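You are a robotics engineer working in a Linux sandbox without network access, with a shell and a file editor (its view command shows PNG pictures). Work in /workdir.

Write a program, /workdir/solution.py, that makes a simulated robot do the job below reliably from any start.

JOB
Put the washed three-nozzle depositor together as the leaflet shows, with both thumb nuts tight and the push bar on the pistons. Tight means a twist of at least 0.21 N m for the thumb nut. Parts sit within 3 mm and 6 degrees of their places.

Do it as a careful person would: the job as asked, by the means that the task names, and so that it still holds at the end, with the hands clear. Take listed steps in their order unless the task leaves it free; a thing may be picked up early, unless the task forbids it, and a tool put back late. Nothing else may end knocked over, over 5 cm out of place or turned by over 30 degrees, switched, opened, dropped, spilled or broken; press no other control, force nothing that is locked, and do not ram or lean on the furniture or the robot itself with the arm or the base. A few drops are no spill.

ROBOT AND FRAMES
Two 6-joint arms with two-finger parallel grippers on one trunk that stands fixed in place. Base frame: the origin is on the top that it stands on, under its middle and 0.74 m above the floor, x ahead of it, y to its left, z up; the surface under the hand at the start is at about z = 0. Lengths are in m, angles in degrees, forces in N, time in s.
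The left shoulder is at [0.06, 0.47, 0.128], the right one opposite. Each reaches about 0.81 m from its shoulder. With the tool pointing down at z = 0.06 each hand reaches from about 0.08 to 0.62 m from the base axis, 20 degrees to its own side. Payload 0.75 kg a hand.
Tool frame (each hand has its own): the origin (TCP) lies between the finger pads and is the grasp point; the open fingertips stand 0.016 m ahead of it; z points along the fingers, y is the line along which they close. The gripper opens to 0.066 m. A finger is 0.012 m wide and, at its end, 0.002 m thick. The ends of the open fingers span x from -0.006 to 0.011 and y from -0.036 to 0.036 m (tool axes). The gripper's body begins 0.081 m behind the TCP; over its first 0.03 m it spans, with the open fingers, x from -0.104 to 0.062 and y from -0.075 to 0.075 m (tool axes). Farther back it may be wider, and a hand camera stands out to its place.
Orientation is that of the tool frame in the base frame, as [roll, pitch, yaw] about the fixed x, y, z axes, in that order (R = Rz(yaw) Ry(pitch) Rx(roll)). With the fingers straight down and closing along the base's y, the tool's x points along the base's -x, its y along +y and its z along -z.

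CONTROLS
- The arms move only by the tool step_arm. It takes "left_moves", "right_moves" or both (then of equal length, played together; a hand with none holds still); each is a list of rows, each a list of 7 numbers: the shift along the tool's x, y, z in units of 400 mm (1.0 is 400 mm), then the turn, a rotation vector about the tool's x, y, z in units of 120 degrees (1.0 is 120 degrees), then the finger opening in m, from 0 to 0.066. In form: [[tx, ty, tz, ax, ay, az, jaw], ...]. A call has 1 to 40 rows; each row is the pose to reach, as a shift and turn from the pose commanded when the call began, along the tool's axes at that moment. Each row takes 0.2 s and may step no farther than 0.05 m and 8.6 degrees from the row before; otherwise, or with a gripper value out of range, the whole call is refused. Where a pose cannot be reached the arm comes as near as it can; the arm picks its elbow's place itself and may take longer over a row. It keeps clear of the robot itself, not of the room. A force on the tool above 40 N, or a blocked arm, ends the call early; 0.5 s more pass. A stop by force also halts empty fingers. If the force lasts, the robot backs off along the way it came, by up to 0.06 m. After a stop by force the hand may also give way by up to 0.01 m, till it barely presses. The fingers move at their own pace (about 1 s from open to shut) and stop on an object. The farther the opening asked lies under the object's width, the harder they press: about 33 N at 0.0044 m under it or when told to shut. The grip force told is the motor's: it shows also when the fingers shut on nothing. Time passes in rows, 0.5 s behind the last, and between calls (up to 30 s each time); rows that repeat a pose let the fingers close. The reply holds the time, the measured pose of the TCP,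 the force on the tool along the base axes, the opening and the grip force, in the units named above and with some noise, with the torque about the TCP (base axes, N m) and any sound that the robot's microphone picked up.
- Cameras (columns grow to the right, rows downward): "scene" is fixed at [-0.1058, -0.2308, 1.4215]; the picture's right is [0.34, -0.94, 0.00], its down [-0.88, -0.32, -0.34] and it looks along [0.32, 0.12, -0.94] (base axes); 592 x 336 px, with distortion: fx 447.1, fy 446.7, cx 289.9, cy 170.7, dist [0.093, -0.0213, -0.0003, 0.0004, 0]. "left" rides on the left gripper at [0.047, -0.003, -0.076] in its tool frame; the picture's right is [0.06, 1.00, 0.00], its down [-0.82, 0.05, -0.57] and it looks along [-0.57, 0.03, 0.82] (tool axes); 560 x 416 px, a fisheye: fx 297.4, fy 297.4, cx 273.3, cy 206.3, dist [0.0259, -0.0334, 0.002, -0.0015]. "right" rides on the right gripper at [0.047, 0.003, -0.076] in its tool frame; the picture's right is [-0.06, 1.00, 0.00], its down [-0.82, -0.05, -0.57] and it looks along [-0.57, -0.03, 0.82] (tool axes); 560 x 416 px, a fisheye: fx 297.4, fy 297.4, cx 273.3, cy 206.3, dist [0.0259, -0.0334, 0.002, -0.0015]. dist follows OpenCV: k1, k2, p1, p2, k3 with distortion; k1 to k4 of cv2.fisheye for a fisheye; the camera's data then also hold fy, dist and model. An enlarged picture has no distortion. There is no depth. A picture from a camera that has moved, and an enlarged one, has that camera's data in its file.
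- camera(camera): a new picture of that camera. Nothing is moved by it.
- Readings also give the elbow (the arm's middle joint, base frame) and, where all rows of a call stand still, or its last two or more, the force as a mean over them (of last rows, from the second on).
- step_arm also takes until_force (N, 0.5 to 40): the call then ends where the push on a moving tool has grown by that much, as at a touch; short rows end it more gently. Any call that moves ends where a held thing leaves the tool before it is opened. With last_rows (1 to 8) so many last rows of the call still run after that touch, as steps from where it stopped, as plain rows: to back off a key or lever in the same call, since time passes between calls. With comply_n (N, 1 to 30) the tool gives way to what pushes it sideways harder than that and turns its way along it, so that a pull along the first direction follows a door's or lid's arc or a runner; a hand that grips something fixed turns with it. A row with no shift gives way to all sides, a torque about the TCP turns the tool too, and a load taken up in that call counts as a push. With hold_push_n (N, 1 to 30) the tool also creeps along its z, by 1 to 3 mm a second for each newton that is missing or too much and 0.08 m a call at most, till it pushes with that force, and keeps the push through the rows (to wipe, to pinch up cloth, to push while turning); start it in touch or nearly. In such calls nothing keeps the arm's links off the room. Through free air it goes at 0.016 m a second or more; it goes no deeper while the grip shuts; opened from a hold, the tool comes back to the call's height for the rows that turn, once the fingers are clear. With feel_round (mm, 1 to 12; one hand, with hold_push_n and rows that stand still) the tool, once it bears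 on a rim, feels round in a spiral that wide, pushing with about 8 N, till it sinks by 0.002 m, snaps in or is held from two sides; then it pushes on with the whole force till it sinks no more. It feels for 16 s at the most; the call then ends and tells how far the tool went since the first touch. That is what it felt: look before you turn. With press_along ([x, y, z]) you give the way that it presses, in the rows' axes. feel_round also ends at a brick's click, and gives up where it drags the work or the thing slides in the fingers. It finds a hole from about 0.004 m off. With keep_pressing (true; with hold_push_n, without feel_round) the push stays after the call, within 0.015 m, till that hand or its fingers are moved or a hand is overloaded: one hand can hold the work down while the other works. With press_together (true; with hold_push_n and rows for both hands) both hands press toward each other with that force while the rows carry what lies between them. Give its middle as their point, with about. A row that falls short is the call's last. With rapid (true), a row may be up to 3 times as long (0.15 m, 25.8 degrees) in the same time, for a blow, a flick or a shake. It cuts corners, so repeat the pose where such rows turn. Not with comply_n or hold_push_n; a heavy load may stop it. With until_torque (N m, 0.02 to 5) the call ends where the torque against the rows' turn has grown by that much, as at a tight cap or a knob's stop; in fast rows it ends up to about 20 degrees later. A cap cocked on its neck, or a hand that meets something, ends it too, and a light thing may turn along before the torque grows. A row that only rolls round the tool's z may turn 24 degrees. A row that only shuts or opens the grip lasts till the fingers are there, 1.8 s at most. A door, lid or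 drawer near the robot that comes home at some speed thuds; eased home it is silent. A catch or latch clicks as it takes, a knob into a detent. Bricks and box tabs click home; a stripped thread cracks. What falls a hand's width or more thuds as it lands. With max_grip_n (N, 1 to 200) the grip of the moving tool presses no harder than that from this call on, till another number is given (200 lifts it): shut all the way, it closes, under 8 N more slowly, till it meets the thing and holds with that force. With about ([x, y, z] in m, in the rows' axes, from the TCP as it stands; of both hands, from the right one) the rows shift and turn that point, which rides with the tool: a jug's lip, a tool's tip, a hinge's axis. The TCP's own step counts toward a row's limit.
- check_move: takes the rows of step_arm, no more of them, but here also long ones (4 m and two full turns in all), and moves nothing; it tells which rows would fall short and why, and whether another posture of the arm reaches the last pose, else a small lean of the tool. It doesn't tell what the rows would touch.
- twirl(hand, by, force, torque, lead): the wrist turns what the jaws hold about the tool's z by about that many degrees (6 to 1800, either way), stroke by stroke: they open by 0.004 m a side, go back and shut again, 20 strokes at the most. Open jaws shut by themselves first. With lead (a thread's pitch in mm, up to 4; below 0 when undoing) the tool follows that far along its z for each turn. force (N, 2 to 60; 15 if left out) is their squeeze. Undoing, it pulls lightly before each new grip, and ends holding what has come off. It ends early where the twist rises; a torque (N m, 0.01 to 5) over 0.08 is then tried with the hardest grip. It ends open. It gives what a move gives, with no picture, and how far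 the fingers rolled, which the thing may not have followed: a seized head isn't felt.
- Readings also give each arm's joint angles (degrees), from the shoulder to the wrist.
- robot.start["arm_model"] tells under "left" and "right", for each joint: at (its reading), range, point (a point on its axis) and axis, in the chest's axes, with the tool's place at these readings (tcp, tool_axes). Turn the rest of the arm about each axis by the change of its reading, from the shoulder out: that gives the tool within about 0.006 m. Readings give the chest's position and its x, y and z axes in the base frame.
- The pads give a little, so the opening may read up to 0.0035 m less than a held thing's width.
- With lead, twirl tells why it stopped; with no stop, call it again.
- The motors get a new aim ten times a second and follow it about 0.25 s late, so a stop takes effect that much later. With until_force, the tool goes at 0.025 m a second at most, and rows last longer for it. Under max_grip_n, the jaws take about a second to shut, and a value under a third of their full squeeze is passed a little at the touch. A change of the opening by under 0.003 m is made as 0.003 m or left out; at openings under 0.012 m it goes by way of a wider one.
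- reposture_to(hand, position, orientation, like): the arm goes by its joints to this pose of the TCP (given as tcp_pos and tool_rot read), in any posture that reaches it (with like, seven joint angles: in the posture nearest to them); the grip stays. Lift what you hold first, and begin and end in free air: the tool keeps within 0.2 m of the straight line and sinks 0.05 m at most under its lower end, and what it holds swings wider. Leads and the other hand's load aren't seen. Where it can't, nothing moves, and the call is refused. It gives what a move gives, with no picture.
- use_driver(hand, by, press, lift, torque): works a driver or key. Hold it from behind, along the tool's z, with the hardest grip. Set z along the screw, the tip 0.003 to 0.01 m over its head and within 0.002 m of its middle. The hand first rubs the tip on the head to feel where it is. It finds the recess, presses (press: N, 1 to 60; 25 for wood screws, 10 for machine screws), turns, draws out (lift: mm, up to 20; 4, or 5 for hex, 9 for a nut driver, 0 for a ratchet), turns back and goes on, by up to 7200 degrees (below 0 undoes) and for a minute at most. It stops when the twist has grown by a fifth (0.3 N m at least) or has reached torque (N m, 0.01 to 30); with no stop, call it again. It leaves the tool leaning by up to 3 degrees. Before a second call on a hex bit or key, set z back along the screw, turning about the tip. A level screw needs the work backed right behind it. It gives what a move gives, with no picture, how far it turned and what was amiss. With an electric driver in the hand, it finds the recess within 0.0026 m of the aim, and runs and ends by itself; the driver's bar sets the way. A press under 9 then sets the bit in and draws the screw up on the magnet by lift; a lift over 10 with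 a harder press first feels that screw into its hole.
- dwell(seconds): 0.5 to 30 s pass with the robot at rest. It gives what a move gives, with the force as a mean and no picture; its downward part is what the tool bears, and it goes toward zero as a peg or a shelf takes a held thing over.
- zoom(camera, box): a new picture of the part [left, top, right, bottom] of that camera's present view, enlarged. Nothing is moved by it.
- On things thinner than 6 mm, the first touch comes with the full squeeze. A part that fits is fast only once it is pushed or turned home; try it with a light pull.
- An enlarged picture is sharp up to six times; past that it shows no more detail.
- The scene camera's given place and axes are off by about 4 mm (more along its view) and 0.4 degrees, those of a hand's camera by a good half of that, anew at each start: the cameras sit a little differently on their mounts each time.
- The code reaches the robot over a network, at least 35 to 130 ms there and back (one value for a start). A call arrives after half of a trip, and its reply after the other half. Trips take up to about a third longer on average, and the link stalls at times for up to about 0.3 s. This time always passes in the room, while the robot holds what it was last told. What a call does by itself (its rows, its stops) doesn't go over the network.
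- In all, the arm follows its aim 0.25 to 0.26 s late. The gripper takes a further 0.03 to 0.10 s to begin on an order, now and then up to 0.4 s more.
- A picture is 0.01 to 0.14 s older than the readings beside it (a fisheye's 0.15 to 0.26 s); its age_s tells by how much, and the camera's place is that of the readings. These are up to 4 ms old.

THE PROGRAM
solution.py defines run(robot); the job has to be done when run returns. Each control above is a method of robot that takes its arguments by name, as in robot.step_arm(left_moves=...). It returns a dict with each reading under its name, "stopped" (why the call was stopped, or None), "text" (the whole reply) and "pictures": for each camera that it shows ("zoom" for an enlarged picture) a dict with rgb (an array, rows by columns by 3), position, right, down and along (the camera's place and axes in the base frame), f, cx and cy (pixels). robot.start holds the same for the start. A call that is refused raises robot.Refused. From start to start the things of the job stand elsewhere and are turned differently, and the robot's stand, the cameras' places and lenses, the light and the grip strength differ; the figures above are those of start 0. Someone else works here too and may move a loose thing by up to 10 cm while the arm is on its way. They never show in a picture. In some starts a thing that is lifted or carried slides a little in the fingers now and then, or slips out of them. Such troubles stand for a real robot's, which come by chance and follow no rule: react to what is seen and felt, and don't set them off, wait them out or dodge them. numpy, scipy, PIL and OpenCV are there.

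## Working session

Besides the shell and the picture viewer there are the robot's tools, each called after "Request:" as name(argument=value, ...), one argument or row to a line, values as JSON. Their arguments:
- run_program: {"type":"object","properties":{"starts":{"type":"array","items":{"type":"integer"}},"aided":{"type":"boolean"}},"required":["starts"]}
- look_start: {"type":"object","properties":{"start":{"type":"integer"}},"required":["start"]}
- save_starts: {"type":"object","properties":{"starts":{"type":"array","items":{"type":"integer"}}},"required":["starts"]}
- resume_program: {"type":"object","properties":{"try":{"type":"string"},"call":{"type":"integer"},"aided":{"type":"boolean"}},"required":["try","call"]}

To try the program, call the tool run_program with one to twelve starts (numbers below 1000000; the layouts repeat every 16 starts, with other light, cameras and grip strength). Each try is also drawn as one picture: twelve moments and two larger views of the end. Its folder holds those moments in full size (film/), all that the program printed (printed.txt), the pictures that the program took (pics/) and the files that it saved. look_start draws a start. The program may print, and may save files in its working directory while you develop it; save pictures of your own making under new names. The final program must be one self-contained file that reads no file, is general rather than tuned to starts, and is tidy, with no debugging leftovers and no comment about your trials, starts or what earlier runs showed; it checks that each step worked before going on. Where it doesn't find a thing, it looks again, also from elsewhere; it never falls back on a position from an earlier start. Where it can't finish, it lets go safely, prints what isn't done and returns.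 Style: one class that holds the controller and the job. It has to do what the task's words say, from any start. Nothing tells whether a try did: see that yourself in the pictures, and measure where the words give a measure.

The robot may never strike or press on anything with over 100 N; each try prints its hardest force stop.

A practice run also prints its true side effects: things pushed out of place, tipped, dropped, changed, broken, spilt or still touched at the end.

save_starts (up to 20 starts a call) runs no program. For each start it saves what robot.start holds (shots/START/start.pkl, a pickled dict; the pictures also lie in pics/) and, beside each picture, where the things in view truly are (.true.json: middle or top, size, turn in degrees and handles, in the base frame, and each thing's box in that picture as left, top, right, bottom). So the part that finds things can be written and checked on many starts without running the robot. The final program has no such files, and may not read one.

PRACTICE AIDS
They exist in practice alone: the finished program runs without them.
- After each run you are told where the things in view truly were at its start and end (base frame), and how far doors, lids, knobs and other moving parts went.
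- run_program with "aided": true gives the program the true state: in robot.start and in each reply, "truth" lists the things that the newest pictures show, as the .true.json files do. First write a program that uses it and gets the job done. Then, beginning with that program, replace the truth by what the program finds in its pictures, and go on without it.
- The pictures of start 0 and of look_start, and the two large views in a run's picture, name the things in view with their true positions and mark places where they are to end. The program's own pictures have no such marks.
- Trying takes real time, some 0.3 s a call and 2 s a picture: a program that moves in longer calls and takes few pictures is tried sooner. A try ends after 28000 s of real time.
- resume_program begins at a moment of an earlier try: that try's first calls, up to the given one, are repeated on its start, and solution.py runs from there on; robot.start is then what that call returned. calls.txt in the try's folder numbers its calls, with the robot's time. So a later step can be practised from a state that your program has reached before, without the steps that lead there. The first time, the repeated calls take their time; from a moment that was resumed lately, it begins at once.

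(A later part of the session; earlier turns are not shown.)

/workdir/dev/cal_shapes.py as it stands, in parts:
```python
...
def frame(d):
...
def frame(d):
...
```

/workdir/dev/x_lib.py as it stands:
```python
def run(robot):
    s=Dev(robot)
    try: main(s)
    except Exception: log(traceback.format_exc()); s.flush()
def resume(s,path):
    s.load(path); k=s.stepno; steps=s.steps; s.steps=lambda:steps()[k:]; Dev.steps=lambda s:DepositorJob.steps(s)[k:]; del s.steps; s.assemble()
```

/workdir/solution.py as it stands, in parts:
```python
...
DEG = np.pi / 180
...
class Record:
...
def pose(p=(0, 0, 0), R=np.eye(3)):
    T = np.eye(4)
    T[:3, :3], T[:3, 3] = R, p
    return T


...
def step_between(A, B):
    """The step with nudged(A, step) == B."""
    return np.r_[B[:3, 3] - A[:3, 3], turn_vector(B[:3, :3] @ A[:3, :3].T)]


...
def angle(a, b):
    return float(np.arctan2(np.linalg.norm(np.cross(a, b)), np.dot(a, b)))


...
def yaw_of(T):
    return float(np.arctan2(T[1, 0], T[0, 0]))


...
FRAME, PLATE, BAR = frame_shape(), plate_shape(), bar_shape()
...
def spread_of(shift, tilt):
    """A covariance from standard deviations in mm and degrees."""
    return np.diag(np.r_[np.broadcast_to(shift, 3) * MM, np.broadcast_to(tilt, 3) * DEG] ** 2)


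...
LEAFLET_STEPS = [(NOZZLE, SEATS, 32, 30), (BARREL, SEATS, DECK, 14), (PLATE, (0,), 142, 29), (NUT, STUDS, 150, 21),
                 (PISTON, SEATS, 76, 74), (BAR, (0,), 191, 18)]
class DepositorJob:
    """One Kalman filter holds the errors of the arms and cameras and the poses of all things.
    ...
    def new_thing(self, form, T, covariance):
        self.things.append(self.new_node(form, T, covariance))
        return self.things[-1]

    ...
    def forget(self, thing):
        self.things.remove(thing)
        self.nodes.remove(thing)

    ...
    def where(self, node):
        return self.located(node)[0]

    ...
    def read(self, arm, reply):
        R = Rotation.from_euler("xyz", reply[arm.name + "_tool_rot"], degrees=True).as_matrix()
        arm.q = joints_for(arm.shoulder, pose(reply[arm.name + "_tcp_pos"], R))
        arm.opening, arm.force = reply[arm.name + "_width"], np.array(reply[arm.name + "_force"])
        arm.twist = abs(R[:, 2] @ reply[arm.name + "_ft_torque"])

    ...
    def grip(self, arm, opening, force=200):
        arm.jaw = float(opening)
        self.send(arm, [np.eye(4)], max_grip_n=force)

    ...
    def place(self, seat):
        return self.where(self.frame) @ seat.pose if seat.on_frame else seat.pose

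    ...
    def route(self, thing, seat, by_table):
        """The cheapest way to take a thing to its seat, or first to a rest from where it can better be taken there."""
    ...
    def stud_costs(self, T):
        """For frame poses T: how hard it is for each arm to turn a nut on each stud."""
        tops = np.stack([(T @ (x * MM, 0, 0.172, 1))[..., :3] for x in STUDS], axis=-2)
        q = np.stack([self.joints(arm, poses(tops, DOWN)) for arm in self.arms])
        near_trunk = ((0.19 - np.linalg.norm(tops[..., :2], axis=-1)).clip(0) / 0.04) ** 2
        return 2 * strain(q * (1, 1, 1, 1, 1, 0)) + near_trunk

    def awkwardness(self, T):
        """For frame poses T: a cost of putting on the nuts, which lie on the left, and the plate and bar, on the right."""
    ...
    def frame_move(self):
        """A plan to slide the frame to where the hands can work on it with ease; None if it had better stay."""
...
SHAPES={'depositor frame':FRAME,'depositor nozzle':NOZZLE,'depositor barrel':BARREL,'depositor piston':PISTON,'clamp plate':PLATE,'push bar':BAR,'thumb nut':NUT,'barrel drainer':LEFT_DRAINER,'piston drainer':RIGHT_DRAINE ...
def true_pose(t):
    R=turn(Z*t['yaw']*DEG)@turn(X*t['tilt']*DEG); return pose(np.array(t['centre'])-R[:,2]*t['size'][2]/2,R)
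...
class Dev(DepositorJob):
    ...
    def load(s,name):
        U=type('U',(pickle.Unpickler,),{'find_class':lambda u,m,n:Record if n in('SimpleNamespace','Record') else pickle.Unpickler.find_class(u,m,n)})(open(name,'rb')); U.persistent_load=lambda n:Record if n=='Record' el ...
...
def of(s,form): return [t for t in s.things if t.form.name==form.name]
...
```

```bash
cd /workdir && cat > dev/plan_check.py <<'E'
import json,pickle,sys,time,os
os.chdir('/tmp'); exec(open('/workdir/solution.py').read())
for st in map(int,sys.argv[1:]):
    th={}
    for c in ['scene','left','right']:
        for t in json.load(open(f'/workdir/shots/{st}/pics/000_{c}.true.json'))['things']: th[(t['name'],tuple(t['centre']))]=t
    s=DepositorJob(Record(start=pickle.load(open(f'/workdir/shots/{st}/start.pkl','rb'))))
    for t in th.values(): s.new_thing(SHAPES[t['name']],true_pose(t),spread_of(1,1))
    s.frame=of(s,FRAME)[0]; t0=time.process_time(); T=s.where(s.frame); a0=s.awkwardness(T[None])[0]; p=s.frame_move()
    txt=f'{st}: n{len(th)} frame {T[:2,3]*1e3} {yaw_of(T)/DEG:.0f} awk {a0:.1f}'
    if p: s.frame.pose=T2=p.seat.pose; txt+=f' -> {T2[:2,3]*1e3} by {step_between(T,T2)[5]/DEG:.0f} ={yaw_of(T2)/DEG%180:.0f} {p.arm.name} awk {s.awkwardness(T2[None])[0]:.1f}'
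    print(txt,s.stud_costs(s.where(s.frame)).T.ravel(),f'{time.process_time()-t0:.1f}s'); txt='    '
    for form,*_ in LEAFLET_STEPS:
        for k in range(8):
            empty=[x for x in s.seats if x.form is form and not x.thing]; things=[t for t in s.things if t.form is form and not t.parent]
            if not empty or not things: break
            seat=max(empty,key=lambda seat:s.place(seat)[1,3]*-np.sign(s.where(things[0])[1,3]))
            t=min(things,key=lambda t:s.route(t,seat,False).cost); p=s.route(t,seat,True)
            txt+=f"{form.name.split()[-1][:3]}{angle(p.stance[:3,2],Z)/DEG:.0f}:{p.arm.name[0]}{p.grip.tilt/DEG:.0f}={p.cost:.1f}"
            if not np.isfinite(p.cost): txt+=f'@{p.stance[:3,3]}{p.stance[:3,2]} '; s.forget(t); continue
            if p.seat is seat: seat.thing=t; t.parent=s.frame; t.pose=seat.pose
            else: t.pose=p.seat.pose; txt+=f'>T{(t.pose[:2,3]*100).round()}'
            txt+=' '
    print(txt,f'{time.process_time()-t0:.0f}s',flush=True)
E
(python3 dev/plan_check.py 0 1 2 3 4 5 6 7 > /tmp/a.txt 2>&1 & python3 dev/plan_check.py 8 9 10 11 12 13 14 15 > /tmp/b.txt 2>&1; wait); cat /tmp/a.txt /tmp/b.txt
```

```text
Still running in the background as job /tmp/bash_jobs.1000/16bccf26073a (pid 5354).
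```

```bash
cat /tmp/a.txt /tmp/b.txt; ps aux | grep plan_check | head -3
```

```text
0: n16 frame [243.  35.] 156 awk 9.1 -> [285.  40.] by 50 =26 left awk 0.5 [0.01  inf 0.   0.  ] 1.1s
    noz0:l15=0.4 noz0:l0=0.3 noz0:l15=0.4 bar0:l0=0.0 bar0:l0=0.0 bar0:l0=0.0 pla0:r20=0.2 nut43:l15=1.0 nut0:l15=1.3 pis0:r45=0.6 pis95:r45=1.3 pis95:l-90=inf@[ 0.46 -0.15  0.02][ 0.99 -0.07 -0.09] bar0:r30=0.3  73s
1: n16 frame [242.  25.] -92 awk 0.6 [ 0. inf inf  0.] 0.4s
    noz0:l15=0.4 noz0:l0=0.3 noz0:l15=0.3 bar0:l-15=0.1 bar90:l30=0.4 bar90:l30=0.7 pla0:r-10=0.2 nut0:l0=1.5>T[12.  5.] nut0:r0=0.0 nut0:l0=0.3 pis0:r45=0.6 pis0:r-30=0.3 pis95:l-60=1.8 bar0:r-20=0.2  129s
2: n16 frame [253.  25.] -76 awk 0.7 [ 0. inf inf  0.] 0.3s
    noz0:l15=0.4 noz0:l0=0.3 noz0:l15=0.3 bar0:l-15=0.1 bar0:l0=0.0 bar90:l45=1.2 pla0:r10=0.2 nut0:l0=1.5>T[15. -5.] nut0:r0=0.0 nut10:l0=0.5 pis0:r-30=0.6 pis0:r-30=0.3 pis95:r45=1.3 bar0:r20=0.3  142s
3: n16 frame [319.  38.] -64 awk 1.8 [0.    inf  inf 0.52] 1.1s
    noz0:l15=0.4 noz0:l0=0.3 noz0:l15=0.3 bar0:l-15=0.1 bar0:l0=0.0 bar0:l0=0.0 pla0:r30=0.3 nut0:l15=2.3>T[18.  0.] nut0:r0=0.8 nut11:l15=1.2 pis0:r45=0.6 pis0:r-30=0.5 pis95:r60=1.6 bar0:r40=0.6  108s
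4: n16 frame [287.  -5.] 174 awk 100.0 -> [285.  40.] by 30 =24 right awk 0.6 [0.06  inf 0.   0.  ] 0.5s
    noz0:l15=0.4 noz0:l0=0.3 noz0:l15=0.4 bar0:l0=0.0 bar0:l0=0.0 bar90:l30=0.8 pla0:r20=0.2 nut0:l0=0.7 nut46:l0=1.0 pis0:r45=0.6 pis0:r-30=0.3 pis0:r-30=0.3 bar0:r30=0.3  85s
5: n16 frame [277.  25.] 157 awk 100.0 -> [180.  85.] by -30 =127 left awk 0.7 [0.03 0.17 0.    inf] 3.5s
    noz0:l15=0.4 noz0:l0=0.3 noz0:l15=0.3 bar90:l30=0.6 bar90:l-60=1.3 bar90:l45=2.6 pla0:r30=0.3 nut10:l0=0.3 nut0:l0=0.4 pis0:r45=0.6 pis0:r-30=0.4 pis0:r-30=0.3 bar0:r40=0.5  98s
6: n16 frame [282.  24.] -29 awk 10.2 -> [270.  40.] by 60 =31 left awk 0.5 [0.04 0.03 0.    inf] 1.1s
    noz0:l15=0.3 noz0:l0=0.3 noz0:l15=0.3 bar0:l0=0.0 bar0:l15=0.1 bar52:l45=0.6 pla0:r20=0.2 nut11:l0=0.2 nut0:l0=0.6 pis0:r45=0.6 pis0:r-30=0.3 pis95:r60=1.6 bar0:r30=0.3  88s
7: n16 frame [233.  14.] 6 awk 3.7 -> [270.  25.] by 20 =26 right awk 0.6 [0.16 0.07 0.04  inf] 0.7s
    noz0:l15=0.4 noz0:l0=0.3 noz0:l15=0.4 bar0:l0=0.0 bar90:l30=0.5 bar90:l45=0.7 pla0:r20=0.2 nut0:l0=0.3 nut10:l0=0.3 pis0:r45=0.6 pis0:r-30=0.3 pis0:r-15=0.2 bar0:r20=0.3  66s
8: n16 frame [339.  53.] -158 awk 3.1 -> [270.  40.] by -0 =22 left awk 0.6 [0.    inf 0.14 0.14] 0.5s
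    noz0:l15=0.3 noz0:l0=0.3 noz0:l15=0.3 bar0:l0=0.0 bar42:l15=0.1 bar90:l30=0.4 pla0:r20=0.2 nut0:l0=0.1 nut41:l30=2.7>T[10. 13.] nut0:l0=0.2 pis0:l-45=0.6 pis0:r-30=0.3 pis0:r-30=0.3 bar0:r30=0.3  122s
9: n16 frame [235.  48.] 164 awk 8.2 -> [270.  40.] by 40 =24 left awk 0.6 [0.    inf 0.11 0.11] 0.6s
    noz0:l15=0.3 noz0:l0=0.3 noz0:l15=0.3 bar0:l15=0.1 bar60:l15=0.2 bar90:l60=1.1 pla0:r20=0.2 nut0:l0=0.1 nut44:l0=0.9 pis0:r45=0.6 pis95:r45=1.4 pis95:r-90=2.8 bar0:r30=0.3  87s
10: n16 frame [242.  29.] 34 awk 1.1 [0.76 0.57 0.    inf] 0.3s
    noz0:l15=0.4 noz0:l0=0.3 noz0:l15=0.3 bar0:l0=0.0 bar0:l0=0.0 bar90:l45=1.2 pla0:r20=0.2 nut0:l0=0.6 nut11:l15=1.8 pis0:r45=0.6 pis0:r-30=0.3 pis95:r-90=2.7 bar0:r20=0.2  99s
11: n16 frame [227.  29.] -27 awk 3.8 -> [195.  25.] by -40 =113 left awk 0.6 [ 0. inf inf  0.] 1.1s
    noz0:l15=0.4 noz0:l0=0.3 noz0:l15=0.3 bar0:l-15=0.1 bar90:l30=0.5 bar90:l30=0.8 pla0:r-10=0.1 nut0:l-15=1.4 nut0:l0=0.6 pis0:r-30=0.3 pis95:r60=1.5 pis95:r45=2.0 bar0:r20=0.2  87s
12: n16 frame [226.  46.] 173 awk 5.1 -> [255.  55.] by 50 =43 right awk 0.5 [0.    inf 0.07 0.05] 0.6s
    noz0:l15=0.3 noz0:l0=0.3 noz0:l15=0.3 bar0:l0=0.0 bar0:l0=0.0 bar0:l15=0.1 pla0:r20=0.2 nut0:l0=0.2 nut38:l-15=1.8 pis95:r45=1.4 pis95:r60=1.6 pis95:l45=1.7 bar0:r30=0.3  94s
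13: n16 frame [339.  49.] -172 awk 100.0 -> [315.  55.] by 20 =28 left awk 0.8 [0.09  inf 0.   0.1 ] 3.2s
    noz0:l15=0.4 noz0:l0=0.3 noz0:l15=0.4 bar0:l0=0.0 bar0:l15=0.1 bar90:l60=1.0 pla0:r30=0.3 nut38:l0=0.2 nut47:l-15=1.7 pis45:r-45=0.7 pis0:r45=0.6 pis51:r60=1.1 bar0:r40=0.5  76s
14: n16 frame [287.  36.] -169 awk 2.4 -> [270.  40.] by 20 =31 right awk 0.5 [0.    inf 0.04 0.03] 0.4s
    noz0:l15=0.3 noz0:l0=0.3 noz0:l15=0.3 bar90:l45=0.7 bar90:l30=0.9 bar90:l60=1.0 pla0:r20=0.2 nut0:l0=0.2 nut0:l0=0.5 pis0:l-45=0.6 pis0:r-30=0.3 pis0:r-30=0.3 bar0:r30=0.3  115s
15: n16 frame [325.  23.] -18 awk 100.0 -> [195.  25.] by -50 =112 left awk 0.6 [ 0. inf inf  0.] 2.3s
    noz0:l15=0.4 noz0:l0=0.3 noz0:l15=0.3 bar90:r30=0.6 bar90:l60=1.0 bar90:l45=1.6 pla0:r-10=0.1 nut0:l-15=1.4 nut11:l0=0.4 pis0:r-30=0.3 pis95:r60=1.6 pis95:r45=1.3 bar0:r20=0.2  81s
agent     5496  0.0  0.0   4320  2632 ?        S    23:23   0:00 grep plan_check
```

```bash
cd /workdir && wc dev/*.py && cat build.sh
```

```text
   200   1011   7640 dev/a_geom.py
   136   1066   7460 dev/b_parts.py
    46    167   2467 dev/base.py
   208   1460  10990 dev/c_vision.py
    26     81   1948 dev/cal1.py
    10     32    659 dev/cal10.py
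    15     41    962 dev/cal11.py
    22     72   1920 dev/cal12.py
    18     57   1714 dev/cal13.py
    25     63   2237 dev/cal2.py
    18     37   1195 dev/cal3.py
    13     50   1360 dev/cal4.py
    20     69   1503 dev/cal5.py
    15     49    788 dev/cal6.py
    33    107   1944 dev/cal7.py
    32    114   2456 dev/cal8.py
    11     28    700 dev/cal9.py
    32    160   2867 dev/cal_fit.py
   129    370   9460 dev/cal_shapes.py
   107    841   5655 dev/d_arm.py
    17     28   1150 dev/e1.py
    33     55   2357 dev/e2.py
    37    109   2005 dev/e3.py
    15     48    715 dev/e4.py
    19     52    898 dev/e5.py
    26     82   1486 dev/e6.py
     0      0      0 dev/e_find.py
    70    532   3516 dev/f_grips.py
    20     55   1161 dev/fing.py
    38    127   2583 dev/fing2.py
   319   1916  16685 dev/g_core.py
   217   1469  12496 dev/h_moves.py
    26    200   1545 dev/i_find.py
   270   1559  14123 dev/j_job.py
     4      3     53 dev/k_run.py
    34     89   1852 dev/kin.py
    49    179   3367 dev/lib.py
    24    116   1861 dev/plan_check.py
    12     27    576 dev/rec.py
    17     77   1027 dev/sheet.py
     7     29    585 dev/t1.py
    11     73    906 dev/v.py
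    27     93   1630 dev/x_1.py
    51    157   4286 dev/x_2.py
    40    135   3460 dev/x_3.py
    15     49   1160 dev/x_4.py
    14     51   1051 dev/x_5.py
    34    139   2618 dev/x_6.py
    24    102   1834 dev/x_7.py
    18     42   1010 dev/x_8.py
    27    101   2160 dev/x_9.py
     1      3     26 dev/x_all.py
     6     20    276 dev/x_lib.py
     1      4     34 dev/x_survey.py
   115    568   8830 dev/z_dev.py
  2754  14164 165247 total
#!/bin/bash
# build.sh [experiment]: with an argument adds the dev wrapper and dev/x_<name>.py
cd /workdir/dev
cat a_geom.py b_parts.py c_vision.py d_arm.py e_find.py f_grips.py g_core.py h_moves.py i_find.py j_job.py > ../solution.py 2>/dev/null
if [ -n "$1" ]; then cat z_dev.py x_lib.py x_$1.py >> ../solution.py; else cat k_run.py >> ../solution.py; fi
python3 -m py_compile ../solution.py
```

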